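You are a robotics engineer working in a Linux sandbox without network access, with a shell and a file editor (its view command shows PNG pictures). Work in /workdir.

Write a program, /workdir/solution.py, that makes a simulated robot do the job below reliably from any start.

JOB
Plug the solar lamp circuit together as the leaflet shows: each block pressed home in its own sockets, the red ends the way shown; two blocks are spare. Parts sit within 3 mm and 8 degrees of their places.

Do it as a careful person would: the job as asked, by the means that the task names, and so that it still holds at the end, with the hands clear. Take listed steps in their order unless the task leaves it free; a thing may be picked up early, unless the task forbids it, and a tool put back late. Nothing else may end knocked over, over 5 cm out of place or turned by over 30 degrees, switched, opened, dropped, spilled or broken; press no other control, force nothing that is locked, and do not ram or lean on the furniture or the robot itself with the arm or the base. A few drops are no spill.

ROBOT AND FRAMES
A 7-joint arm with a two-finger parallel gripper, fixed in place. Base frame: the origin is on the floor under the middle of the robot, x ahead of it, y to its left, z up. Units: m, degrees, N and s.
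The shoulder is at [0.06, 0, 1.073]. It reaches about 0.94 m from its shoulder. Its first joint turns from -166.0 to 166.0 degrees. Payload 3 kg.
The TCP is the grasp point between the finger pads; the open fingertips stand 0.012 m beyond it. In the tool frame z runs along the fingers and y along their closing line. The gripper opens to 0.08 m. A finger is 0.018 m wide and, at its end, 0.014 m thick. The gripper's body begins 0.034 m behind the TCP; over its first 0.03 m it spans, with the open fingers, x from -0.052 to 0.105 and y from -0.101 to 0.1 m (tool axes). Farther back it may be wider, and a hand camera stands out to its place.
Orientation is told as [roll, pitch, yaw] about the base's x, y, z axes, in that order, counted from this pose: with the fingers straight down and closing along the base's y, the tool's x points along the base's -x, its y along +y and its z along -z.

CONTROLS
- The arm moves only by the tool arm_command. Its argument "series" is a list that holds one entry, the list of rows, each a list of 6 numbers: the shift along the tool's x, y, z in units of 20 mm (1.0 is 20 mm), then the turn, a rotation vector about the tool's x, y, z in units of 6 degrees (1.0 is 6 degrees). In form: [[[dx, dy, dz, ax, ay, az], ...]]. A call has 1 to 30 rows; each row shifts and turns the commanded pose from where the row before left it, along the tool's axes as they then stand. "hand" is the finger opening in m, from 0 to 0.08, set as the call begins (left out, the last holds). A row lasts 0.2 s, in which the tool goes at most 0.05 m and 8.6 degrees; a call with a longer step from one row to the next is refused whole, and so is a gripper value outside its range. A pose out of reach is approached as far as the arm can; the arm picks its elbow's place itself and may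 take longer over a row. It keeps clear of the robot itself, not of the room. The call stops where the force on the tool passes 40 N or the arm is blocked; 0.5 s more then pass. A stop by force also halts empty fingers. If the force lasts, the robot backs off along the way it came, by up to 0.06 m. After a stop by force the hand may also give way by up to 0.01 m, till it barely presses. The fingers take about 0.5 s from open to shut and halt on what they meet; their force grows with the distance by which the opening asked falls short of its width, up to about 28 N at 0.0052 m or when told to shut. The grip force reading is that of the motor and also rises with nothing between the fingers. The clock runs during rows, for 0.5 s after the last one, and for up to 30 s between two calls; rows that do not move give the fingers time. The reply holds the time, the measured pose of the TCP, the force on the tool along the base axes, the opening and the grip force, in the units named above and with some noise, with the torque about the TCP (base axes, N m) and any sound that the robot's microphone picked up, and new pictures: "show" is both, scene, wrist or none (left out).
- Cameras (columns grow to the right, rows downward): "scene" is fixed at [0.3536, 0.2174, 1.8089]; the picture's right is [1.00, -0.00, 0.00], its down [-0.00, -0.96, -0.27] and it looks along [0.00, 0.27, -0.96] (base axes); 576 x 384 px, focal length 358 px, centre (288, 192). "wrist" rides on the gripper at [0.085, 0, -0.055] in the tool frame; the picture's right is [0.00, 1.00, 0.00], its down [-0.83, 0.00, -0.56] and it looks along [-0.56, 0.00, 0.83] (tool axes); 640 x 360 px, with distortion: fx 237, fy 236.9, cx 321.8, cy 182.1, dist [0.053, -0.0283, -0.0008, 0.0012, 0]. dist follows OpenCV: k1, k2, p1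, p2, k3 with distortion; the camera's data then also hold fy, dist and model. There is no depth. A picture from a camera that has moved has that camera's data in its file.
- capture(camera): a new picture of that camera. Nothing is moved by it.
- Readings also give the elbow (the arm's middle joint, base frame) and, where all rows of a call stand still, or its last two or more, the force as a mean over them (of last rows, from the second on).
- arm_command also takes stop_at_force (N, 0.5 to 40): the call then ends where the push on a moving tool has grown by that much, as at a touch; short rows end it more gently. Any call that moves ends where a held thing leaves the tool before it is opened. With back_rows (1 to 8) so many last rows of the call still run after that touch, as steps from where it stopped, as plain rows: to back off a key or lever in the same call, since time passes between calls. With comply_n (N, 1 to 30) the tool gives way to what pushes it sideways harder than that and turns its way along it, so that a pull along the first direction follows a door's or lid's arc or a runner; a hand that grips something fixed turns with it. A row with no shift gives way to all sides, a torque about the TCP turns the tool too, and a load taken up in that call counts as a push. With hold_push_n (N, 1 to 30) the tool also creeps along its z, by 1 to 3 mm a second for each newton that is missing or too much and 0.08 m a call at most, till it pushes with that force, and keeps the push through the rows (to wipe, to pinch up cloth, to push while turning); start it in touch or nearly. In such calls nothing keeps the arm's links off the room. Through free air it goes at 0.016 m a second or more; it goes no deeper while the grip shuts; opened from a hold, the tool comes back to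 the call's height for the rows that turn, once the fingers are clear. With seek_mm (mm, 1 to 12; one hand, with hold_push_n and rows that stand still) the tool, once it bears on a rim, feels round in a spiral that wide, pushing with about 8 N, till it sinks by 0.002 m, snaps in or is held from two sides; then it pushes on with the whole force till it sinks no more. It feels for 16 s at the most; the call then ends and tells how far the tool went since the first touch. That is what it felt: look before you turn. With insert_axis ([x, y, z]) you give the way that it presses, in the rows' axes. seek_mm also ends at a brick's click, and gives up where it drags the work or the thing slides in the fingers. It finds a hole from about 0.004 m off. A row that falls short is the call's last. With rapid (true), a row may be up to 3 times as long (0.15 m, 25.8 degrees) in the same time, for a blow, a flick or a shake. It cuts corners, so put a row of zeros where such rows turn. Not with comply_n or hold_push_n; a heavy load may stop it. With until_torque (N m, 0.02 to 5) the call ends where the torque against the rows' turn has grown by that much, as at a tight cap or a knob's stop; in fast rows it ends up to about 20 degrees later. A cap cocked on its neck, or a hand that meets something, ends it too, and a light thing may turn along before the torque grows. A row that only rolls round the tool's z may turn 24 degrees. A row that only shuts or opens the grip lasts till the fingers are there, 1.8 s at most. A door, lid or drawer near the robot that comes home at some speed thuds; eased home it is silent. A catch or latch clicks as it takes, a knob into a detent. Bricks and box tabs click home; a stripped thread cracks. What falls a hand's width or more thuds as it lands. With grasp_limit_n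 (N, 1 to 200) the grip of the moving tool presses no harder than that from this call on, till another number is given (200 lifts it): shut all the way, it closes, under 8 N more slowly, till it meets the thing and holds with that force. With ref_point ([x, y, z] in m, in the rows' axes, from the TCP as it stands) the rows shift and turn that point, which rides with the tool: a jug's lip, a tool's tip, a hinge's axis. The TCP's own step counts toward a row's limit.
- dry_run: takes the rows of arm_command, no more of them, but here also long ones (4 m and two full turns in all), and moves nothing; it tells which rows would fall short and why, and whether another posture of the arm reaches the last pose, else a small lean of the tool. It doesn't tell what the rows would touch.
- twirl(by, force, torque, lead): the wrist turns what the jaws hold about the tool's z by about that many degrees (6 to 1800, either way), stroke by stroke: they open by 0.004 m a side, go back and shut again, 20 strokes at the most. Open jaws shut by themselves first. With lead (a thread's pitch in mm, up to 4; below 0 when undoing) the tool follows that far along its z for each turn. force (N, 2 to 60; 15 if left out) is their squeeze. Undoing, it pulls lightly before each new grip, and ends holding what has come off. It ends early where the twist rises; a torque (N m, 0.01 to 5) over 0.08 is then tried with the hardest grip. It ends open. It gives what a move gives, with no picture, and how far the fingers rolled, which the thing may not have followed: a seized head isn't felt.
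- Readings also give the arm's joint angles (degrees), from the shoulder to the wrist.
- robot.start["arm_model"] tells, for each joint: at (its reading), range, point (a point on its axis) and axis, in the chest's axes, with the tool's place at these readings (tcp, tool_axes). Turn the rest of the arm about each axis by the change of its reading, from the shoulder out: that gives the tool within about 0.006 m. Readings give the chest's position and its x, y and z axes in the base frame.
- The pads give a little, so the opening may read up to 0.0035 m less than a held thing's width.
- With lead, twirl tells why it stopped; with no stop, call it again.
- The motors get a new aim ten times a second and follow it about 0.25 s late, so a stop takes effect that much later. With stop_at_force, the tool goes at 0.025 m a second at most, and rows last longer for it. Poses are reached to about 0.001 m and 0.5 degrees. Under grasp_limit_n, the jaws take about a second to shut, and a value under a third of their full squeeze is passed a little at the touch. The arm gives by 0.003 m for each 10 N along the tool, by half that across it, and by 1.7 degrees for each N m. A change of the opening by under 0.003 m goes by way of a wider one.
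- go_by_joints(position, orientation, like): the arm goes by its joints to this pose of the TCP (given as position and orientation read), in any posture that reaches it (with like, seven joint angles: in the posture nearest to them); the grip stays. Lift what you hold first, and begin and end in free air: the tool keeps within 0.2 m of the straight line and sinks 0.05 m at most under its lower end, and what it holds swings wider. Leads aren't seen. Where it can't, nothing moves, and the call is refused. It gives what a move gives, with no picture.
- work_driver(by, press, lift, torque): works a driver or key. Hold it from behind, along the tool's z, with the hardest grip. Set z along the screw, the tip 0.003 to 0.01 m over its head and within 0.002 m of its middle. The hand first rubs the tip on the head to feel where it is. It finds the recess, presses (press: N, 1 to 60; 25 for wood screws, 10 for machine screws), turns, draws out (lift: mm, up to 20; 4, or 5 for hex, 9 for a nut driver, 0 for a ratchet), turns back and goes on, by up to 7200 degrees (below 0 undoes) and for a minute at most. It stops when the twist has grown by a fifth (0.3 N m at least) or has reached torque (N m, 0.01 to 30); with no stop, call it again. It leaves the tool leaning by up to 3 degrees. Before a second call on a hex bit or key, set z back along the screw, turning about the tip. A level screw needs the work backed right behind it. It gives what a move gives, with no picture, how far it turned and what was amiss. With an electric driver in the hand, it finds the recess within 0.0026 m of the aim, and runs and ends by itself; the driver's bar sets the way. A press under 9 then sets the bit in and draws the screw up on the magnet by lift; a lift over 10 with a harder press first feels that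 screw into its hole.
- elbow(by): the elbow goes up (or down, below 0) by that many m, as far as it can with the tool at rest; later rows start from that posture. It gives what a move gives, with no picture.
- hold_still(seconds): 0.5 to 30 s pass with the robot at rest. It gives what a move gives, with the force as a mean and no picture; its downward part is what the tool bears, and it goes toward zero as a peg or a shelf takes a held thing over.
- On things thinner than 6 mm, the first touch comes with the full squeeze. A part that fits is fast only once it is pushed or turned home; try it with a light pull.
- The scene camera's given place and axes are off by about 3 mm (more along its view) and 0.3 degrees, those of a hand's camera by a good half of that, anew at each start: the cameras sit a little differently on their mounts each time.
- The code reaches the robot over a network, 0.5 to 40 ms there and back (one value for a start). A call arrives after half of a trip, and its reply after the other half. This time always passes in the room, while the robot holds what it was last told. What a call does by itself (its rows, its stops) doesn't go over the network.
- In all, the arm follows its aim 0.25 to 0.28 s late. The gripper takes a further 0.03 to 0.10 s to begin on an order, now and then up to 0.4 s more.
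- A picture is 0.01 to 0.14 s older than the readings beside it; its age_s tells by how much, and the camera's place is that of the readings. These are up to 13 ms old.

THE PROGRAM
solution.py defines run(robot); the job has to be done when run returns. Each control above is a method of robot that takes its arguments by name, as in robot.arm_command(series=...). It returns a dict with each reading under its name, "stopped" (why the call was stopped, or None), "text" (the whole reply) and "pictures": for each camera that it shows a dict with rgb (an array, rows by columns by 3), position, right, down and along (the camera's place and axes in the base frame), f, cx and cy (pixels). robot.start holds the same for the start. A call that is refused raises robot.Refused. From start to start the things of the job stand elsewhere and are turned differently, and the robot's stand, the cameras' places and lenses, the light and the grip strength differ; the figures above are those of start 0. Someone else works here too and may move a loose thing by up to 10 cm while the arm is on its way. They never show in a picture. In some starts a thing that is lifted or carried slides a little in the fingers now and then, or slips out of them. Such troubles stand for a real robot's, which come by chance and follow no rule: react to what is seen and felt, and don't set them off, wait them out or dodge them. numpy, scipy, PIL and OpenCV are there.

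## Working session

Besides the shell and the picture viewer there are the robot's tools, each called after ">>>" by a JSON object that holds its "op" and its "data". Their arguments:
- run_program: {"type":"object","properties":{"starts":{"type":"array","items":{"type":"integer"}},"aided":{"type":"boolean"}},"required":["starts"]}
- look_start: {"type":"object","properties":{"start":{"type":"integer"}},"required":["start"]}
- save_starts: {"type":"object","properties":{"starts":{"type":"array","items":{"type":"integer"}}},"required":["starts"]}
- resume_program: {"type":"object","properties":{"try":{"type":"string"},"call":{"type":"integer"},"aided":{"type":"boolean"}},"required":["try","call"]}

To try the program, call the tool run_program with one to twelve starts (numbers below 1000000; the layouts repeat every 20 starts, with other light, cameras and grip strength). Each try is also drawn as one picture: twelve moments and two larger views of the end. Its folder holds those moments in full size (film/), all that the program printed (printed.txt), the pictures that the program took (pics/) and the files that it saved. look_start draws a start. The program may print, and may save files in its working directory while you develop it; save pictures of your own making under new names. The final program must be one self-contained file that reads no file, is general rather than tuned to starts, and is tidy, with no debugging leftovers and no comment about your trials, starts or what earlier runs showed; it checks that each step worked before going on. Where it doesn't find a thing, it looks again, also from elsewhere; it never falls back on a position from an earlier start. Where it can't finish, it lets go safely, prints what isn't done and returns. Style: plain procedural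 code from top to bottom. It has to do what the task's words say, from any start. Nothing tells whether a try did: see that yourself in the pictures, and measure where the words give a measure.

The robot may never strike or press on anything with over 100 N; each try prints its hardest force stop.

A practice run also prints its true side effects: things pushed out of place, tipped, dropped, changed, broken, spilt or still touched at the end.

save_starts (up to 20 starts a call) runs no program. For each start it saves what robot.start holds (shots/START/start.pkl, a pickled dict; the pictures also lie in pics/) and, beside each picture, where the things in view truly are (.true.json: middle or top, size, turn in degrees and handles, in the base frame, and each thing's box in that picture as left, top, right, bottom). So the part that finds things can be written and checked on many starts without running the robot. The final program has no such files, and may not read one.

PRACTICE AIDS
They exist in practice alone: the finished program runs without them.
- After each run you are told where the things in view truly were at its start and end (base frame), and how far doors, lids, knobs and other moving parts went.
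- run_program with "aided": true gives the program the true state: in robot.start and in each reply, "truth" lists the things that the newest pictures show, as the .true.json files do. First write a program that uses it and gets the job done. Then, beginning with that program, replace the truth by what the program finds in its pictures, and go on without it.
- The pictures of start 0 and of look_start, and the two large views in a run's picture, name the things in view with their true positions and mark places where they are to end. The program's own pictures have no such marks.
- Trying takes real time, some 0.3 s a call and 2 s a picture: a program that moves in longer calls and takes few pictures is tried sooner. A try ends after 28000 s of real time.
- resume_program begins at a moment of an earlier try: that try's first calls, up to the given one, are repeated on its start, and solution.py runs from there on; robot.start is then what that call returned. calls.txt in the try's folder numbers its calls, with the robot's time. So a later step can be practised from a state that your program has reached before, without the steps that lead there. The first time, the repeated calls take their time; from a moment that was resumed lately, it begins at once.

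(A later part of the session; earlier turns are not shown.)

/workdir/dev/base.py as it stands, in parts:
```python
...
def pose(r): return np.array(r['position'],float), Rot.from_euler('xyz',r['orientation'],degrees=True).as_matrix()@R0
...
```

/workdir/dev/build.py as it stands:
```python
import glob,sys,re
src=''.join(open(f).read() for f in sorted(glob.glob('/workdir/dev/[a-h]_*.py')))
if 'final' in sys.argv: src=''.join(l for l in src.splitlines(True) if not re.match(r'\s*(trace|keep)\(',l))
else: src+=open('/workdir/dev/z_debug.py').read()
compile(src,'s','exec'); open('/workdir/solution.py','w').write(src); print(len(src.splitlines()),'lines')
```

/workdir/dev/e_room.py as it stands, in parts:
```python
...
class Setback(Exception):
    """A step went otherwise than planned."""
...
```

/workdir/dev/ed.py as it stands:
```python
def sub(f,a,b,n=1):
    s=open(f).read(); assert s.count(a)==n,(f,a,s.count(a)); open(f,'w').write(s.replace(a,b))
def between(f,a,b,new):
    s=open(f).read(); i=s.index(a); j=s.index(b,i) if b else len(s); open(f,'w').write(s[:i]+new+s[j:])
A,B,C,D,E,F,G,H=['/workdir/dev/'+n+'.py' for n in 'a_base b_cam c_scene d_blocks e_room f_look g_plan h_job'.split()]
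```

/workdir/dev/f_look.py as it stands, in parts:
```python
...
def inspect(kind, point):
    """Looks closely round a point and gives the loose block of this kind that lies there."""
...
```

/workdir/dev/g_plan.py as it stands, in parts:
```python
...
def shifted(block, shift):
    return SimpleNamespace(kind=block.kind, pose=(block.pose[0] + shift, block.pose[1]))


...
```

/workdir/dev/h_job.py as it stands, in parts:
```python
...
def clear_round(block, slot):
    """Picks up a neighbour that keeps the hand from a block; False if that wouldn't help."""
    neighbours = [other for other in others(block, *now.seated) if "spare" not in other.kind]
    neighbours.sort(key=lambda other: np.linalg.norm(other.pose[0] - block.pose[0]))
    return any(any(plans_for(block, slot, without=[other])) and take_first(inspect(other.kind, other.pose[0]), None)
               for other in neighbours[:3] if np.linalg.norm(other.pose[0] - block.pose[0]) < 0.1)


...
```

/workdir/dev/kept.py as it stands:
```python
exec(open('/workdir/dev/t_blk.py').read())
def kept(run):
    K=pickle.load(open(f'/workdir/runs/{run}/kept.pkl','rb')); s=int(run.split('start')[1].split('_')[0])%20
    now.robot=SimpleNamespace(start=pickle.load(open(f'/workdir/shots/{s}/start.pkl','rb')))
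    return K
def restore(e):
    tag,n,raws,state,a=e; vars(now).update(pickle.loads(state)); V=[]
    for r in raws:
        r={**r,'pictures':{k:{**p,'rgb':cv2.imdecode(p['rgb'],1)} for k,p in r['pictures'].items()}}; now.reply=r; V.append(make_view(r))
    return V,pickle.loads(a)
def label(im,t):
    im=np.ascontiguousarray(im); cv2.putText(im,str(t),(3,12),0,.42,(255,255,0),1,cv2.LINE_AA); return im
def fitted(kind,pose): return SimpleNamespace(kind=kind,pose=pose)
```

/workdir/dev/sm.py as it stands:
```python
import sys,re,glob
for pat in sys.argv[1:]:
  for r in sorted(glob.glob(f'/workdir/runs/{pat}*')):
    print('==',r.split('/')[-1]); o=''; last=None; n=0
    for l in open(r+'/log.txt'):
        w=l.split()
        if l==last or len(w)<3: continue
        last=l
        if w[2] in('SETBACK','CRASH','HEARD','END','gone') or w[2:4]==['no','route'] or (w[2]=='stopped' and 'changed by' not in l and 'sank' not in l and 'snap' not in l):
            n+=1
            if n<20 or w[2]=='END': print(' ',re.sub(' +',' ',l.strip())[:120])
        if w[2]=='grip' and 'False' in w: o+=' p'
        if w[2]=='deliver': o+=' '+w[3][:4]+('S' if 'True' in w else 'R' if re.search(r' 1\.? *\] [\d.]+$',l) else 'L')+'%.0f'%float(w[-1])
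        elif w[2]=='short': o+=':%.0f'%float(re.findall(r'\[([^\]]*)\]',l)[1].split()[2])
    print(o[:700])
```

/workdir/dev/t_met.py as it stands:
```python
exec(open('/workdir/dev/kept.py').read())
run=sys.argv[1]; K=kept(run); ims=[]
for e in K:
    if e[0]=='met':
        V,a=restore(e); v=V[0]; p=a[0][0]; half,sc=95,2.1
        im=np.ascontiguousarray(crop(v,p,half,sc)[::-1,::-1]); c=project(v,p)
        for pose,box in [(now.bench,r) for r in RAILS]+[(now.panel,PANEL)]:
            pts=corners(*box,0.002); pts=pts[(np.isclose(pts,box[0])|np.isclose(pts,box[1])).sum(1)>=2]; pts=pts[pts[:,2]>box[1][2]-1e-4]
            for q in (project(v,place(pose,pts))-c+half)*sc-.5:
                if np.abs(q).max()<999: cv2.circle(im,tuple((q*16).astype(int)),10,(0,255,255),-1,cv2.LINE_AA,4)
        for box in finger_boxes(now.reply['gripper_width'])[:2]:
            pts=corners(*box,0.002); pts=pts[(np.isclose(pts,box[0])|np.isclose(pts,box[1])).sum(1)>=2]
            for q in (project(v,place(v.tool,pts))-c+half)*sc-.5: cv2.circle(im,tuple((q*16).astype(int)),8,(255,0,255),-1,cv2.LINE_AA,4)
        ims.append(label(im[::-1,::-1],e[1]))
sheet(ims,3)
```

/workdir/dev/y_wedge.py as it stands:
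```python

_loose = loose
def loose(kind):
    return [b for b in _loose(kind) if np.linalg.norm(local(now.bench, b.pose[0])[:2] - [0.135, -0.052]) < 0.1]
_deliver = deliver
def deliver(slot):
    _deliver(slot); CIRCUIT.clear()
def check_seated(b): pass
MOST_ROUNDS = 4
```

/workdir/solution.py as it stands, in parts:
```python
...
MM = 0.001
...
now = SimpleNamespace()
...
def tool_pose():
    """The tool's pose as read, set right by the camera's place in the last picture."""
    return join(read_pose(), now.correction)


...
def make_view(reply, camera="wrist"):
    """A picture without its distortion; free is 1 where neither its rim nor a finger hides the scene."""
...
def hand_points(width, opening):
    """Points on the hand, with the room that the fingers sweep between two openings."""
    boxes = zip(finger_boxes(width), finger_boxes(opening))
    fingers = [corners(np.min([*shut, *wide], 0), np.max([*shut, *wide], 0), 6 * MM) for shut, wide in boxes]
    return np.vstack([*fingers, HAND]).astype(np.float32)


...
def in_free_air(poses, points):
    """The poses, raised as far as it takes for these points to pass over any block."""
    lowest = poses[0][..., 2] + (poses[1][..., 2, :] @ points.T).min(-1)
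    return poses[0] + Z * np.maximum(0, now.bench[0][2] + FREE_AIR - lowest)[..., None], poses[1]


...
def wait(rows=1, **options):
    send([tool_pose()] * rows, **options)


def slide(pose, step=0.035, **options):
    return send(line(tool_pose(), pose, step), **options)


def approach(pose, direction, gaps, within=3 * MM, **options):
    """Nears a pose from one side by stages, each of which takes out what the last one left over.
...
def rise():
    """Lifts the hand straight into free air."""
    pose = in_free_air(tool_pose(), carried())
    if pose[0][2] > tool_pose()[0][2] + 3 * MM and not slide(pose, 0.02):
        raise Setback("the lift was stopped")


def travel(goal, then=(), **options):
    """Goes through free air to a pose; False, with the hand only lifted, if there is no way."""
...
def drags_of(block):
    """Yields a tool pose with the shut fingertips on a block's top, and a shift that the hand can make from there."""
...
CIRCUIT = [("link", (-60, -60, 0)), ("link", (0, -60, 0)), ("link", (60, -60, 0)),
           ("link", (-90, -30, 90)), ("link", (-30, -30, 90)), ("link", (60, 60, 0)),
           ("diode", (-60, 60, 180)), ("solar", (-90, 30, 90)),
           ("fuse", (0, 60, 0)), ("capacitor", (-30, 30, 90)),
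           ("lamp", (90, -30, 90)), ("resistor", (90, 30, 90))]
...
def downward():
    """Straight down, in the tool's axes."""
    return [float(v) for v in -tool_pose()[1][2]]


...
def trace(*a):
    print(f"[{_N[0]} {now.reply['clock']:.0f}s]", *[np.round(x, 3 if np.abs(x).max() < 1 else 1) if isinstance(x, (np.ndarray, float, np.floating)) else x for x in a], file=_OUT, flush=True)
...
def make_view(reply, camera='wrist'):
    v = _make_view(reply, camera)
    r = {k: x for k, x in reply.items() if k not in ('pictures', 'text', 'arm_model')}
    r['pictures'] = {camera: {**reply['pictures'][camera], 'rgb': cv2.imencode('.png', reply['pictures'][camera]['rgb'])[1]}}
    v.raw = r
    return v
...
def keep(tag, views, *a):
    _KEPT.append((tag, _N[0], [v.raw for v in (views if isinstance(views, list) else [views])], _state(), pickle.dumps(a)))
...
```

>>> {"op": "run_program", "data": {"starts": [12,52]}}

```text
start 12: the program ran to its end; ended at 228 s after 106 calls; force stops 2, the hardest at 40 N; side effects: none; picture: runs/023_start12/film.png
truly, at the start (base frame, m): solar block middle [0.132, 0.771, 0.778], turned -134.0 degrees; diode block middle [0.235, 0.502, 0.78], turned -50.0 degrees; capacitor block middle [0.034, 0.782, 0.759], turned -117.0 degrees; fuse block middle [0.704, 0.349, 0.78], turned -159.0 degrees; resistor block middle [0.349, 0.425, 0.78], turned -55.0 degrees; lamp block middle [0.609, 0.493, 0.783], turned 57.0 degrees; link block middle [0.289, 0.641, 0.777], turned -126.0 degrees; link block middle [0.466, 0.407, 0.766], turned 32.0 degrees; link block middle [0.161, 0.74, 0.777], turned 162.0 degrees; link block middle [0.629, 0.313, 0.777], turned 135.0 degrees; link block middle [0.209, 0.547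, 0.777], turned -35.0 degrees; link block middle [0.778, 0.453, 0.768], turned -74.0 degrees; spare resistor block middle [0.59, 0.245, 0.782], turned -45.0 degrees; circuit work board middle [0.385, 0.527, 0.762], turned -45.0 degrees; socket panel middle [0.403, 0.544, 0.77], turned -45.0 degrees
truly, at the end (base frame, m): solar block middle [0.132, 0.771, 0.778], turned -134.0 degrees; diode block middle [0.235, 0.502, 0.78], turned -50.0 degrees; capacitor block middle [0.034, 0.782, 0.759], turned -117.0 degrees; fuse block middle [0.704, 0.349, 0.78], turned -159.0 degrees; resistor block middle [0.349, 0.425, 0.78], turned -55.0 degrees; lamp block middle [0.609, 0.493, 0.783], turned 57.0 degrees; link block middle [0.289, 0.641, 0.777], turned -126.0 degrees; link block middle [0.336, 0.525, 0.788], turned 7.0 degrees; link block middle [0.161, 0.74, 0.777], turned 162.0 degrees; link block middle [0.629, 0.313, 0.777], turned 135.0 degrees; link block middle [0.209, 0.547, 0.777], turned -35.0 degrees; link block middle [0.778, 0.453, 0.768], turned -74.0 degrees; circuit work board middle [0.385, 0.527, 0.762], turned -45.0 degrees; socket panel middle [0.403, 0.544, 0.77], turned -45.0 degrees; spare resistor block middle [0.59, 0.245, 0.782], turned -45.0 degrees; spare lamp block middle [0.227, 0.777, 0.785], turned -45.0 degrees
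Setback: the link block didn't slide
All twelve blocks are plugged in.

start 52: the program ran to its end; ended at 235 s after 106 calls; force stops 2, the hardest at 40 N; side effects: none; picture: runs/023_start52/film.png
truly, at the start (base frame, m): solar block middle [0.132, 0.771, 0.778], turned -134.0 degrees; diode block middle [0.235, 0.502, 0.78], turned -50.0 degrees; capacitor block middle [0.034, 0.782, 0.759], turned -117.0 degrees; fuse block middle [0.704, 0.349, 0.78], turned -159.0 degrees; resistor block middle [0.349, 0.425, 0.78], turned -55.0 degrees; lamp block middle [0.609, 0.493, 0.783], turned 57.0 degrees; link block middle [0.289, 0.641, 0.777], turned -126.0 degrees; link block middle [0.466, 0.407, 0.766], turned 32.0 degrees; link block middle [0.161, 0.74, 0.777], turned 162.0 degrees; link block middle [0.629, 0.313, 0.777], turned 135.0 degrees; link block middle [0.209, 0.547, 0.777], turned -35.0 degrees; link block middle [0.778, 0.453, 0.768], turned -74.0 degrees; spare lamp block middle [0.227, 0.777, 0.785], turned -45.0 degrees; socket panel middle [0.403, 0.544, 0.77], turned -45.0 degrees; circuit work board middle [0.385, 0.527, 0.762], turned -45.0 degrees
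truly, at the end (base frame, m): solar block middle [0.132, 0.771, 0.778], turned -134.0 degrees; diode block middle [0.235, 0.502, 0.78], turned -50.0 degrees; capacitor block middle [0.034, 0.782, 0.759], turned -117.0 degrees; fuse block middle [0.704, 0.349, 0.78], turned -159.0 degrees; resistor block middle [0.349, 0.425, 0.78], turned -55.0 degrees; lamp block middle [0.609, 0.493, 0.783], turned 57.0 degrees; link block middle [0.289, 0.641, 0.777], turned -126.0 degrees; link block middle [0.457, 0.461, 0.788], turned 41.0 degrees; link block middle [0.161, 0.74, 0.777], turned 162.0 degrees; link block middle [0.629, 0.313, 0.777], turned 135.0 degrees; link block middle [0.209, 0.547, 0.777], turned -35.0 degrees; link block middle [0.778, 0.453, 0.768], turned -74.0 degrees; circuit work board middle [0.385, 0.527, 0.762], turned -45.0 degrees; socket panel middle [0.403, 0.544, 0.77], turned -45.0 degrees; spare resistor block middle [0.59, 0.245, 0.782], turned -45.0 degrees
Setback: the link block didn't slide
All twelve blocks are plugged in.
```

```bash
cd /workdir; for r in 12 52; do grep "grasp\|met\|grip\|inspected\|drag\|touch\|deliver" runs/023_start$r/log.txt | sed 's/  */ /g' | cut -c1-150; done
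```

```text
[39 95s] inspected link 4.5 [ 0.135 -0.051 -0.015] [0. 1. 0.] -147.0
[41 108s] drag link [47.3 -8.3 0. ] 0.0
[44 114s] touch [ 0.236 -0.51 -0.549] [-2. -2.5 6.8]
[45 118s] dragged [32.7 -7. -0.6] [-0.4 -0.8 2.5] stopped in row 14: the force on the tool passed its limit at 40 N (the readings are from after the s
[54 131s] inspected link 7.1 [ 0.15 -0.039 -0.015] [ 0. 1. -0.] -147.1
[62 146s] inspected link 6.8 [ 0.149 -0.039 -0.015] [ 0. 1. -0.] -147.3
[65 158s] drag link [28. 0. 0.] 0.0
[68 164s] touch [ 0.463 -0.969 -0.343] [-2.5 -2.8 7.5]
[69 165s] dragged [ 4.8 -0.5 -0.4] [-0.1 -0.1 0.2] stopped in row 4: the force on the tool passed its limit at 40 N (the readings are from after the s
[76 177s] inspected link 6.9 [ 0.15 -0.037 -0.015] [ 0. 1. -0.] -147.7
[85 193s] inspected link 7.2 [ 0.15 -0.038 -0.015] [-0. 1. 0.] -146.8
[88 199s] grasp False [ 0.1 -1. 0. 10. ] 0.052 [-10.5 -5.4 13.4] 2.8
[93 208s] grip link False 10 0.021 0.028 38.9 [ 0.335 -0.386 0.384]
[95 211s] deliver link False [-0.04 -0.05 0.007] [0. 1. 0.] 10.0
[39 95s] inspected link 4.7 [ 0.136 -0.051 -0.015] [-0. 1. -0.] -146.7
[41 106s] drag link [47.3 -8.3 0. ] 0.0
[45 113s] touch [ 0.524 0.22 -0.157] [-2.2 -3. 7.3]
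[46 114s] dragged [ 5.6 -0.5 -0.1] [0.4 0.3 1.6] stopped in row 4: the force on the tool passed its limit at 40 N (the readings are from after the sto
[55 132s] inspected link 5.0 [ 0.136 -0.049 -0.015] [0. 1. 0.] -147.3
[63 148s] inspected link 5.0 [ 0.137 -0.049 -0.015] [-0. 1. 0.] -147.4
[66 158s] drag link [43.3 -7.6 0. ] 0.0
[69 164s] touch [-0.653 0.728 0.27 ] [-1.6 -0.2 9.2]
[70 168s] dragged [38.4 -8.3 -0. ] [ 0.6 -1.2 1.2] stopped in row 16: the force on the tool passed its limit at 40 N (the readings are from after the 
[78 182s] inspected link 7.2 [ 0.153 -0.035 -0.015] [-0. 1. -0.] -147.7
[86 198s] inspected link 6.7 [ 0.153 -0.035 -0.015] [-0. 1. 0.] -147.8
[89 207s] grasp True [-0.846 -0.533 -0. 0. ] 0.036 [10. 0. 10.] 0.771
[93 215s] grip link True 0 0.029 0.03 41.9 [0.481 0.195 0.241]
[95 218s] deliver link False [ 0.09 -0.02 0.007] [0. 1. 0.] 1.2
```

```bash
cd /workdir; python3 dev/build.py; cat dev/y_wedge.py >> solution.py; cat >> solution.py <<'E'
def drag_out(block):
    for tool, shift in drags_of(block):
        if travel(in_free_air(tool, hand_points(0, 0)), then=[tool, (tool[0] + shift, tool[1])], hand=0, show="wrist"):
            trace("drag", block.kind, shift * 1000, tool[1][:, 0])
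            approach(tool, Z, (0.015, 0.005), 1.2 * MM)
            wait(5, hold_push_n=5, insert_axis=downward())
            d = shift / np.linalg.norm(shift); F = np.array([d, np.cross(Z, d), Z])
            for k in range(14):
                slide((tool_pose()[0] + d * 3 * MM, tool[1]), 1.5 * MM, hold_push_n=5, insert_axis=downward(), show="wrist" if k % 4 == 0 else "none")
                if k % 4 == 0: keep("met", make_view(now.reply), tool_pose())
                trace("dragged", (F @ (tool_pose()[0] - tool[0]) * 1000).round(1), (F @ np.array(now.reply["contact_force"])).round(1), (F @ now.reply["moment"]).round(2))
            rise(); CIRCUIT.clear()
            return True
E
```

```text
1795 lines
```

>>> {"op": "run_program", "data": {"starts": [52]}}

```text
start 52: the program ran to its end; ended at 185 s after 80 calls; force stops 0; side effects: none; picture: runs/024_start52/film.png
truly, at the start (base frame, m): solar block middle [0.132, 0.771, 0.778], turned -134.0 degrees; diode block middle [0.235, 0.502, 0.78], turned -50.0 degrees; capacitor block middle [0.034, 0.782, 0.759], turned -117.0 degrees; fuse block middle [0.704, 0.349, 0.78], turned -159.0 degrees; resistor block middle [0.349, 0.425, 0.78], turned -55.0 degrees; lamp block middle [0.609, 0.493, 0.783], turned 57.0 degrees; link block middle [0.289, 0.641, 0.777], turned -126.0 degrees; link block middle [0.466, 0.407, 0.766], turned 32.0 degrees; link block middle [0.161, 0.74, 0.777], turned 162.0 degrees; link block middle [0.629, 0.313, 0.777], turned 135.0 degrees; link block middle [0.209, 0.547, 0.777], turned -35.0 degrees; link block middle [0.778, 0.453, 0.768], turned -74.0 degrees; spare lamp block middle [0.227, 0.777, 0.785], turned -45.0 degrees; socket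 panel middle [0.403, 0.544, 0.77], turned -45.0 degrees; circuit work board middle [0.385, 0.527, 0.762], turned -45.0 degrees
truly, at the end (base frame, m): solar block middle [0.132, 0.771, 0.778], turned -134.0 degrees; diode block middle [0.235, 0.502, 0.78], turned -50.0 degrees; capacitor block middle [0.034, 0.782, 0.759], turned -117.0 degrees; fuse block middle [0.704, 0.349, 0.78], turned -159.0 degrees; resistor block middle [0.349, 0.425, 0.78], turned -55.0 degrees; lamp block middle [0.609, 0.493, 0.783], turned 57.0 degrees; link block middle [0.289, 0.641, 0.777], turned -126.0 degrees; link block middle [0.496, 0.404, 0.766], turned 32.0 degrees; link block middle [0.161, 0.74, 0.777], turned 162.0 degrees; link block middle [0.629, 0.313, 0.777], turned 135.0 degrees; link block middle [0.209, 0.547, 0.777], turned -35.0 degrees; link block middle [0.778, 0.453, 0.768], turned -74.0 degrees; spare resistor block middle [0.59, 0.245, 0.782], turned -45.0 degrees; circuit work board middle [0.385, 0.527, 0.762], turned -45.0 degrees; socket panel middle [0.403, 0.544, 0.77], turned -45.0 degrees
All twelve blocks are plugged in.
```

```bash
cd /workdir; for r in 52; do grep "grasp\|met\|grip\|inspected\|drag\|touch\|deliver\|stopped" runs/024_start$r/log.txt | sed 's/  */ /g' | cut -c1-150; done; python3 dev/t_met.py 024_start52
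```

```text
[55 139s] inspected link 5.0 [ 0.135 -0.051 -0.015] [ 0. 1. -0.] -146.8
[58 154s] drag link [47.3 -8.3 0. ] [ 0.707 -0.707 0. ]
[63 163s] dragged [ 1.4 0.2 -0.5] [-3.3 0.2 4.1] [0. 0.03 0. ]
[64 164s] dragged [ 5.1 0.5 -0.6] [-1.7 0.8 3.7] [-0.03 -0.02 -0.01]
[65 166s] dragged [ 7.7 0.3 -0.6] [-2.8 0.7 5.2] [ 0. 0.04 -0.01]
[66 167s] dragged [10.3 0.7 -0.7] [-4. 1.1 5.5] [0.03 0.01 0.02]
[67 168s] dragged [13.6 0.9 -0.4] [-2.2 0.4 3.1] [0.03 0.04 0.02]
[68 170s] dragged [17.7 0.6 -0.6] [-1.6 -0.5 4.7] [-0.03 0.02 -0.02]
[69 171s] dragged [20.3 0.1 -0.5] [-2.1 -0.5 4.1] [-0.03 -0.02 0.04]
[70 173s] dragged [24.2 -0.3 -0.5] [-1.5 -1.1 3.4] [-0.01 -0.01 -0.01]
[71 174s] dragged [26.7 0.7 -0.6] [-2.2 -2. 5.7] [-0.02 0.02 -0.01]
[72 175s] dragged [28.9 1.2 -0.6] [-2.1 -0.7 3.4] [-0.03 0.02 -0.01]
[73 177s] dragged [32. 0.9 -0.5] [-3.4 -1.4 7.2] [-0.05 0.1 0. ]
[74 178s] dragged [34.6 1.4 -0.6] [-2.7 -2.4 6.3] [-0.02 0.12 0.01]
[75 179s] dragged [37.6 1.1 -0.4] [-3. 1.5 4.9] [0.02 0.07 0.01]
[76 181s] dragged [40.7 1.2 -0.1] [-2.8 -0.5 5.1] [-0.02 0.05 -0.02]
```

```bash
cd /workdir; cat > /tmp/e8.py <<'E'
exec(open('/workdir/dev/ed.py').read())
between(H,"def drag_out(","def clear_round(",'''def drag_out(block):
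    """Slides a block out of a corner, in short strokes with the fingertips on its top; False if there is no way to."""
    for tool, shift in drags_of(block):
        if travel(in_free_air(tool, hand_points(0, 0)), then=[tool, (tool[0] + shift, tool[1])], hand=0, show="wrist"):
            break
    else:
        return False
    trace("drag", block.kind, shift * 1000, np.degrees(np.arccos(min(1, -tool[1][2, 2]))))
    approach(tool, Z, (0.015, 0.005), 1.2 * MM)
    wait(5, hold_push_n=5, insert_axis=downward())
    strokes = round(np.linalg.norm(shift) / (3 * MM))
    for _ in range(strokes):
        slide((tool_pose()[0] + shift / strokes, tool[1]), 1.6 * MM, hold_push_n=5, insert_axis=downward())
        if now.reply["stopped"] or np.linalg.norm(now.reply["contact_force"]) > 14 or tool_pose()[0][2] < tool[0][2] - 4 * MM:
            break
    trace("dragged", (tool_pose()[0] - tool[0]) * 1000, np.array(now.reply["contact_force"]), now.reply["stopped"])
    rise()
    before, block.pose = block.pose[0], shifted(block, shift / 2).pose
    if np.linalg.norm(inspect(block.kind, block.pose[0]).pose[0] - before) < 8 * MM:
        raise Setback(f"the {block.kind} block didn't slide")
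    return True


''')
E
python3 /tmp/e8.py; python3 dev/build.py; grep -c . runs/024_start52/log.txt; grep "sighted\|leaflet" runs/024_start52/log.txt | head -40 | cut -c1-100
```

```text
1800 lines
91
[33 51s] leaflet [-0.031  0.22  -0.031] 0.914
[33 51s] sighted link 2.7 [ 0.132 -0.052 -0.005] (np.float64(4.4), 14330)
[33 51s] sighted diode 2.6 [ 0.14  -0.052 -0.014] None
[33 51s] sighted capacitor 2.6 [-0.436 -0.088 -0.023] (np.float64(7.82), 6981)
[33 51s] sighted lamp 2.6 [ 0.18   0.108 -0.005] (np.float64(6.38), 10155)
[33 51s] sighted link 2.6 [-0.152 -0.012  0.004] (np.float64(8.54), 18295)
[33 51s] sighted spare lamp 2.5 [ 0.132 -0.052 -0.005] (np.float64(0.67), 2934)
[33 51s] sighted fuse 2.5 [0.348 0.072 0.004] (np.float64(5.67), 8753)
[33 51s] sighted spare lamp 2.5 [-0.436 -0.088 -0.023] None
[33 51s] sighted link 2.4 [-0.312 -0.032  0.004] (np.float64(7.73), 10300)
[33 51s] sighted resistor 2.4 [ 0.048 -0.124 -0.005] (np.float64(6.36), 23285)
[33 51s] sighted solar 2.4 [-0.352 -0.024  0.004] (np.float64(6.91), 16342)
[33 51s] sighted link 2.3 [ 0.18   0.112 -0.005] (np.float64(0.66), 1736)
[33 51s] sighted solar 2.3 [ 0.348  0.072 -0.005] (np.float64(4.02), 5385)
[33 51s] sighted capacitor 2.2 [-0.352 -0.024  0.004] None
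[33 51s] sighted link 2.2 [ 0.324 -0.004  0.004] (np.float64(9.14), 9222)
[33 51s] sighted spare lamp 2.2 [-0.148 -0.012  0.004] None
[33 51s] sighted link 2.1 [ 0.328  0.2   -0.014] (np.float64(-0.45), 1207)
[33 51s] sighted diode 2.1 [-0.152 -0.012 -0.005] None
[33 51s] sighted link 2.0 [-0.14  -0.136  0.004] (np.float64(8.1), 6545)
[33 51s] sighted capacitor 2.0 [ 0.328  0.2   -0.014] None
[33 51s] sighted solar 2.0 [ 0.328  0.2   -0.014] None
[33 51s] sighted diode 1.9 [-0.096 -0.148  0.004] (np.float64(7.15), 11366)
[33 51s] sighted diode 1.9 [-0.312 -0.032 -0.005] None
[33 51s] sighted spare resistor 1.8 [ 0.336 -0.08   0.004] (np.float64(3.61), 3827)
[33 51s] sighted spare lamp 1.5 [-0.296  0.036  0.004] (np.float64(5.98), 9437)
[33 51s] sighted link 1.5 [-0.296  0.036  0.004] None
[33 51s] sighted lamp 1.0 [-0.104  0.196 -0.005] None
[33 51s] sighted link 2.1 [ 0.328  0.2   -0.014] (np.float64(-0.45), 1207)
[33 51s] sighted link 1.1 [ 0.128 -0.048  0.004] None
[33 51s] sighted link 0.663 [-0.348 -0.032 -0.014] (np.float64(0.94), 378)
[49 102s] leaflet [-0.033  0.22  -0.031] 0.938
[49 102s] sighted link 2.7 [ 0.132 -0.052 -0.005] (np.float64(2.99), 5278)
[49 102s] sighted capacitor 2.6 [-0.432 -0.092 -0.014] (np.float64(7.52), 9152)
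[49 102s] sighted fuse 2.6 [ 0.356  0.08  -0.005] (np.float64(5.2), 5925)
[49 102s] sighted spare lamp 2.5 [-0.292  0.04   0.004] (np.float64(5.72), 7106)
[49 102s] sighted spare lamp 2.5 [-0.432 -0.088 -0.023] None
[49 102s] sighted diode 2.5 [ 0.132 -0.052 -0.005] None
[49 102s] sighted spare lamp 2.5 [ 0.132 -0.052 -0.005] None
[49 102s] sighted lamp 2.3 [0.18  0.104 0.004] (np.float64(5.98), 5694)
```

>>> {"op": "run_program", "data": {"starts": [46,72,20,43,34,35]}}

```text
start 46: the program ran to its end; ended at 1116 s after 549 calls; force stops 0; side effects: none; picture: runs/025_start46/film.png
truly, at the start (base frame, m): solar block middle [0.134, 0.52, 0.778], turned -47.0 degrees; diode block middle [0.58, 0.226, 0.78], turned -52.0 degrees; capacitor block middle [0.066, 0.751, 0.773], turned -42.0 degrees; fuse block middle [0.381, 0.628, 0.761], turned -163.0 degrees; resistor block middle [0.31, 0.326, 0.78], turned -162.0 degrees; lamp block middle [0.423, 0.32, 0.783], turned -2.0 degrees; link block middle [0.269, 0.644, 0.777], turned 128.0 degrees; link block middle [0.489, 0.257, 0.777], turned -156.0 degrees; link block middle [0.471, 0.506, 0.777], turned -41.0 degrees; link block middle [0.222, 0.399, 0.777], turned 128.0 degrees; link block middle [0.036, 0.558, 0.777], turned 155.0 degrees; link block middle [0.295, 0.222, 0.768], turned -71.0 degrees; spare lamp block middle [0.156, 0.706, 0.785], turned -45.0 degrees; circuit work board middle [0.315, 0.456, 0.762], turned -45.0 degrees; socket panel middle [0.332, 0.474, 0.77], turned -45.0 degrees
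truly, at the end (base frame, m): solar block middle [0.289, 0.557, 0.786], turned 45.0 degrees; diode block middle [0.331, 0.557, 0.788], turned 135.0 degrees; capacitor block middle [0.332, 0.515, 0.791], turned 45.0 degrees; fuse block middle [0.374, 0.515, 0.788], turned 135.0 degrees; resistor block middle [0.417, 0.43, 0.788], turned -135.0 degrees; lamp block middle [0.374, 0.387, 0.791], turned 46.0 degrees; link block middle [0.289, 0.472, 0.785], turned -135.0 degrees; link block middle [0.247, 0.472, 0.785], turned 135.0 degrees; link block middle [0.247, 0.514, 0.785], turned 45.0 degrees; link block middle [0.332, 0.387, 0.785], turned 136.0 degrees; link block middle [0.289, 0.43, 0.785], turned 135.0 degrees; link block middle [0.417, 0.472, 0.785], turned -45.0 degrees; socket panel middle [0.332, 0.472, 0.77], turned -45.0 degrees; circuit work board middle [0.315, 0.456, 0.762], turned -45.0 degrees; spare lamp block middle [0.156, 0.706, 0.785], turned -45.0 degrees; spare resistor block middle [0.519, 0.174, 0.782], turned -45.0 degrees
Setback: the link block isn't where it was
Setback: the link block isn't where it was
Setback: the fuse block didn't slide
All twelve blocks are plugged in.

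start 72: the program ran to its end; ended at 1174 s after 599 calls; force stops 0; side effects: none; picture: runs/025_start72/film.png
truly, at the start (base frame, m): solar block middle [0.132, 0.771, 0.778], turned -134.0 degrees; diode block middle [0.235, 0.502, 0.78], turned -50.0 degrees; capacitor block middle [0.034, 0.782, 0.759], turned -117.0 degrees; fuse block middle [0.704, 0.349, 0.78], turned -159.0 degrees; resistor block middle [0.349, 0.425, 0.78], turned -55.0 degrees; lamp block middle [0.609, 0.493, 0.783], turned 57.0 degrees; link block middle [0.289, 0.641, 0.777], turned -126.0 degrees; link block middle [0.466, 0.407, 0.766], turned 32.0 degrees; link block middle [0.161, 0.74, 0.777], turned 162.0 degrees; link block middle [0.629, 0.313, 0.777], turned 135.0 degrees; link block middle [0.209, 0.547, 0.777], turned -35.0 degrees; link block middle [0.778, 0.453, 0.768], turned -74.0 degrees; socket panel middle [0.403, 0.544, 0.77], turned -45.0 degrees; circuit work board middle [0.385, 0.527, 0.762], turned -45.0 degrees; spare resistor block middle [0.59, 0.245, 0.782], turned -45.0 degrees
truly, at the end (base frame, m): solar block middle [0.36, 0.628, 0.786], turned 45.0 degrees; diode block middle [0.402, 0.628, 0.788], turned 135.0 degrees; capacitor block middle [0.402, 0.586, 0.791], turned 45.0 degrees; fuse block middle [0.445, 0.586, 0.788], turned 135.0 degrees; resistor block middle [0.487, 0.501, 0.788], turned -135.0 degrees; lamp block middle [0.445, 0.459, 0.791], turned 45.0 degrees; link block middle [0.403, 0.459, 0.785], turned -45.0 degrees; link block middle [0.36, 0.543, 0.785], turned 45.0 degrees; link block middle [0.317, 0.586, 0.785], turned 46.0 degrees; link block middle [0.36, 0.501, 0.785], turned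 135.0 degrees; link block middle [0.318, 0.543, 0.785], turned -44.0 degrees; link block middle [0.487, 0.544, 0.785], turned 135.0 degrees; circuit work board middle [0.386, 0.527, 0.762], turned -45.0 degrees; socket panel middle [0.402, 0.544, 0.77], turned -45.0 degrees; spare resistor block middle [0.59, 0.245, 0.782], turned -45.0 degrees; spare lamp block middle [0.227, 0.777, 0.785], turned -45.0 degrees
All twelve blocks are plugged in.

start 20: the program ran to its end; ended at 771 s after 394 calls; force stops 0; side effects: none; picture: runs/025_start20/film.png
truly, at the start (base frame, m): solar block middle [0.153, 0.699, 0.778], turned -132.0 degrees; diode block middle [0.305, 0.544, 0.78], turned -146.0 degrees; capacitor block middle [0.288, 0.798, 0.784], turned 75.0 degrees; fuse block middle [0.566, 0.272, 0.78], turned -149.0 degrees; resistor block middle [0.12, 0.66, 0.78], turned 169.0 degrees; lamp block middle [0.508, 0.319, 0.783], turned -119.0 degrees; link block middle [0.17, 0.629, 0.777], turned 0.0 degrees; link block middle [0.687, 0.395, 0.777], turned -165.0 degrees; link block middle [0.092, 0.735, 0.777], turned 134.0 degrees; link block middle [0.713, 0.44, 0.777], turned -67.0 degrees; link block middle [0.307, 0.746, 0.779], turned -68.0 degrees; link block middle [0.716, 0.496, 0.768], turned -180.0 degrees; spare resistor block middle [0.59, 0.315, 0.782], turned -45.0 degrees; circuit work board middle [0.385, 0.598, 0.762], turned -45.0 degrees; socket panel middle [0.403, 0.615, 0.77], turned -45.0 degrees
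truly, at the end (base frame, m): solar block middle [0.36, 0.7, 0.786], turned 45.0 degrees; diode block middle [0.403, 0.7, 0.788], turned 135.0 degrees; capacitor block middle [0.403, 0.658, 0.791], turned 45.0 degrees; fuse block middle [0.445, 0.658, 0.788], turned 135.0 degrees; resistor block middle [0.488, 0.573, 0.788], turned 45.0 degrees; lamp block middle [0.445, 0.53, 0.791], turned 45.0 degrees; link block middle [0.318, 0.615, 0.785], turned 135.0 degrees; link block middle [0.403, 0.53, 0.785], turned 135.0 degrees; link block middle [0.36, 0.573, 0.785], turned 135.0 degrees; link block middle [0.36, 0.615, 0.785], turned -135.0 degrees; link block middle [0.318, 0.657, 0.785], turned 45.0 degrees; link block middle [0.488, 0.615, 0.785], turned 135.0 degrees; circuit work board middle [0.385, 0.598, 0.762], turned -45.0 degrees; socket panel middle [0.403, 0.615, 0.77], turned -45.0 degrees; spare resistor block middle [0.59, 0.315, 0.782], turned -45.0 degrees
All twelve blocks are plugged in.

start 43: the program ran to its end; ended at 922 s after 470 calls; force stops 0; side effects: none; picture: runs/025_start43/film.png
truly, at the start (base frame, m): solar block middle [0.206, 0.486, 0.778], turned 71.0 degrees; diode block middle [0.289, 0.345, 0.78], turned 139.0 degrees; capacitor block middle [0.105, 0.571, 0.782], turned -153.0 degrees; fuse block middle [0.494, 0.216, 0.78], turned -154.0 degrees; resistor block middle [0.211, 0.663, 0.78], turned 23.0 degrees; lamp block middle [0.723, 0.313, 0.783], turned -10.0 degrees; link block middle [0.029, 0.718, 0.757], turned 89.0 degrees; link block middle [0.521, 0.375, 0.777], turned -100.0 degrees; link block middle [0.064, 0.721, 0.757], turned 146.0 degrees; link block middle [0.482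, 0.342, 0.777], turned 172.0 degrees; link block middle [0.025, 0.617, 0.777], turned -128.0 degrees; link block middle [0.591, 0.221, 0.777], turned -67.0 degrees; spare lamp block middle [0.227, 0.706, 0.785], turned -45.0 degrees; socket panel middle [0.403, 0.474, 0.77], turned -45.0 degrees; circuit work board middle [0.385, 0.456, 0.762], turned -45.0 degrees
truly, at the end (base frame, m): solar block middle [0.36, 0.558, 0.786], turned 45.0 degrees; diode block middle [0.403, 0.558, 0.788], turned 135.0 degrees; capacitor block middle [0.403, 0.516, 0.791], turned 45.0 degrees; fuse block middle [0.445, 0.516, 0.788], turned -45.0 degrees; resistor block middle [0.488, 0.431, 0.788], turned -135.0 degrees; lamp block middle [0.445, 0.388, 0.791], turned 45.0 degrees; link block middle [0.36, 0.473, 0.785], turned -135.0 degrees; link block middle [0.403, 0.388, 0.785], turned -45.0 degrees; link block middle [0.487, 0.473, 0.785], turned -45.0 degrees; link block middle [0.318, 0.473, 0.785], turned -45.0 degrees; link block middle [0.318, 0.515, 0.785], turned -135.0 degrees; link block middle [0.36, 0.431, 0.785], turned -45.0 degrees; circuit work board middle [0.386, 0.456, 0.762], turned -45.0 degrees; socket panel middle [0.403, 0.473, 0.77], turned -45.0 degrees; spare resistor block middle [0.59, 0.174, 0.782], turned -45.0 degrees; spare lamp block middle [0.227, 0.706, 0.785], turned -45.0 degrees
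All twelve blocks are plugged in.

start 34: the program ran to its end; ended at 944 s after 475 calls; force stops 0; side effects: none; picture: runs/025_start34/film.png
truly, at the start (base frame, m): solar block middle [0.189, 0.446, 0.778], turned -177.0 degrees; diode block middle [0.578, 0.314, 0.78], turned -99.0 degrees; capacitor block middle [0.284, 0.641, 0.782], turned 105.0 degrees; fuse block middle [0.531, 0.224, 0.78], turned -53.0 degrees; resistor block middle [0.12, 0.526, 0.78], turned -93.0 degrees; lamp block middle [0.265, 0.247, 0.759], turned -160.0 degrees; link block middle [0.066, 0.555, 0.777], turned 160.0 degrees; link block middle [0.464, 0.328, 0.777], turned 152.0 degrees; link block middle [0.63, 0.284, 0.777], turned -169.0 degrees; link block middle [0.074, 0.683, 0.777], turned -76.0 degrees; link block middle [0.274, 0.332, 0.777], turned -52.0 degrees; spare lamp block middle [0.156, 0.706, 0.785], turned -45.0 degrees; socket panel middle [0.332, 0.474, 0.77], turned -45.0 degrees; circuit work board middle [0.315, 0.456, 0.762], turned -45.0 degrees; circuit leaflet middle [0.498, 0.726, 0.883], turned -44.0 degrees
truly, at the end (base frame, m): solar block middle [0.29, 0.557, 0.786], turned 44.0 degrees; diode block middle [0.332, 0.557, 0.788], turned 135.0 degrees; capacitor block middle [0.332, 0.515, 0.791], turned 45.0 degrees; fuse block middle [0.375, 0.515, 0.788], turned 135.0 degrees; resistor block middle [0.417, 0.43, 0.788], turned -135.0 degrees; lamp block middle [0.374, 0.387, 0.791], turned 45.0 degrees; link block middle [0.29, 0.43, 0.785], turned 135.0 degrees; link block middle [0.247, 0.472, 0.785], turned -45.0 degrees; link block middle [0.247, 0.515, 0.785], turned -136.0 degrees; link block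 middle [0.29, 0.472, 0.785], turned 45.0 degrees; link block middle [0.417, 0.472, 0.785], turned -45.0 degrees; link block middle [0.332, 0.387, 0.785], turned -45.0 degrees; circuit work board middle [0.315, 0.456, 0.762], turned -45.0 degrees; socket panel middle [0.332, 0.472, 0.77], turned -45.0 degrees; spare lamp block middle [0.156, 0.706, 0.785], turned -45.0 degrees; circuit leaflet middle [0.498, 0.726, 0.883], turned -44.0 degrees
Setback: the arm didn't get there
Setback: the arm didn't get there
All twelve blocks are plugged in.

start 35: the program ran to its end; ended at 858 s after 438 calls; force stops 0; side effects: none; picture: runs/025_start35/film.png
truly, at the start (base frame, m): solar block middle [0.11, 0.52, 0.778], turned 151.0 degrees; diode block middle [0.5, 0.274, 0.78], turned -128.0 degrees; fuse block middle [0.4, 0.28, 0.782], turned 17.0 degrees; resistor block middle [0.17, 0.751, 0.78], turned -65.0 degrees; lamp block middle [0.465, 0.294, 0.783], turned 61.0 degrees; link block middle [0.152, 0.598, 0.777], turned -20.0 degrees; link block middle [0.272, 0.35, 0.777], turned -109.0 degrees; link block middle [0.354, 0.612, 0.777], turned 41.0 degrees; link block middle [0.34, 0.734, 0.768], turned 153.0 degrees; link block middle [0.063, 0.674, 0.777], turned -104.0 degrees; link block middle [0.323, 0.284, 0.777], turned -56.0 degrees; socket panel middle [0.297, 0.509, 0.77], turned -45.0 degrees; circuit work board middle [0.279, 0.491, 0.762], turned -45.0 degrees; spare lamp block middle [0.121, 0.742, 0.785], turned -45.0 degrees; spare resistor block middle [0.484, 0.209, 0.782], turned -45.0 degrees
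truly, at the end (base frame, m): solar block middle [0.254, 0.593, 0.786], turned 45.0 degrees; diode block middle [0.296, 0.593, 0.788], turned 135.0 degrees; capacitor block middle [0.296, 0.551, 0.791], turned 45.0 degrees; fuse block middle [0.339, 0.551, 0.788], turned -45.0 degrees; resistor block middle [0.381, 0.466, 0.788], turned 46.0 degrees; lamp block middle [0.339, 0.424, 0.791], turned 45.0 degrees; link block middle [0.254, 0.466, 0.785], turned -45.0 degrees; link block middle [0.211, 0.508, 0.785], turned -45.0 degrees; link block middle [0.254, 0.508, 0.785], turned -135.0 degrees; link block middle [0.381, 0.508, 0.785], turned 135.0 degrees; link block middle [0.211, 0.551, 0.785], turned -135.0 degrees; link block middle [0.296, 0.424, 0.785], turned -45.0 degrees; socket panel middle [0.296, 0.508, 0.77], turned -45.0 degrees; circuit work board middle [0.279, 0.491, 0.762], turned -45.0 degrees; spare resistor block middle [0.484, 0.209, 0.782], turned -45.0 degrees; spare lamp block middle [0.121, 0.742, 0.785], turned -45.0 degrees
All twelve blocks are plugged in.
```

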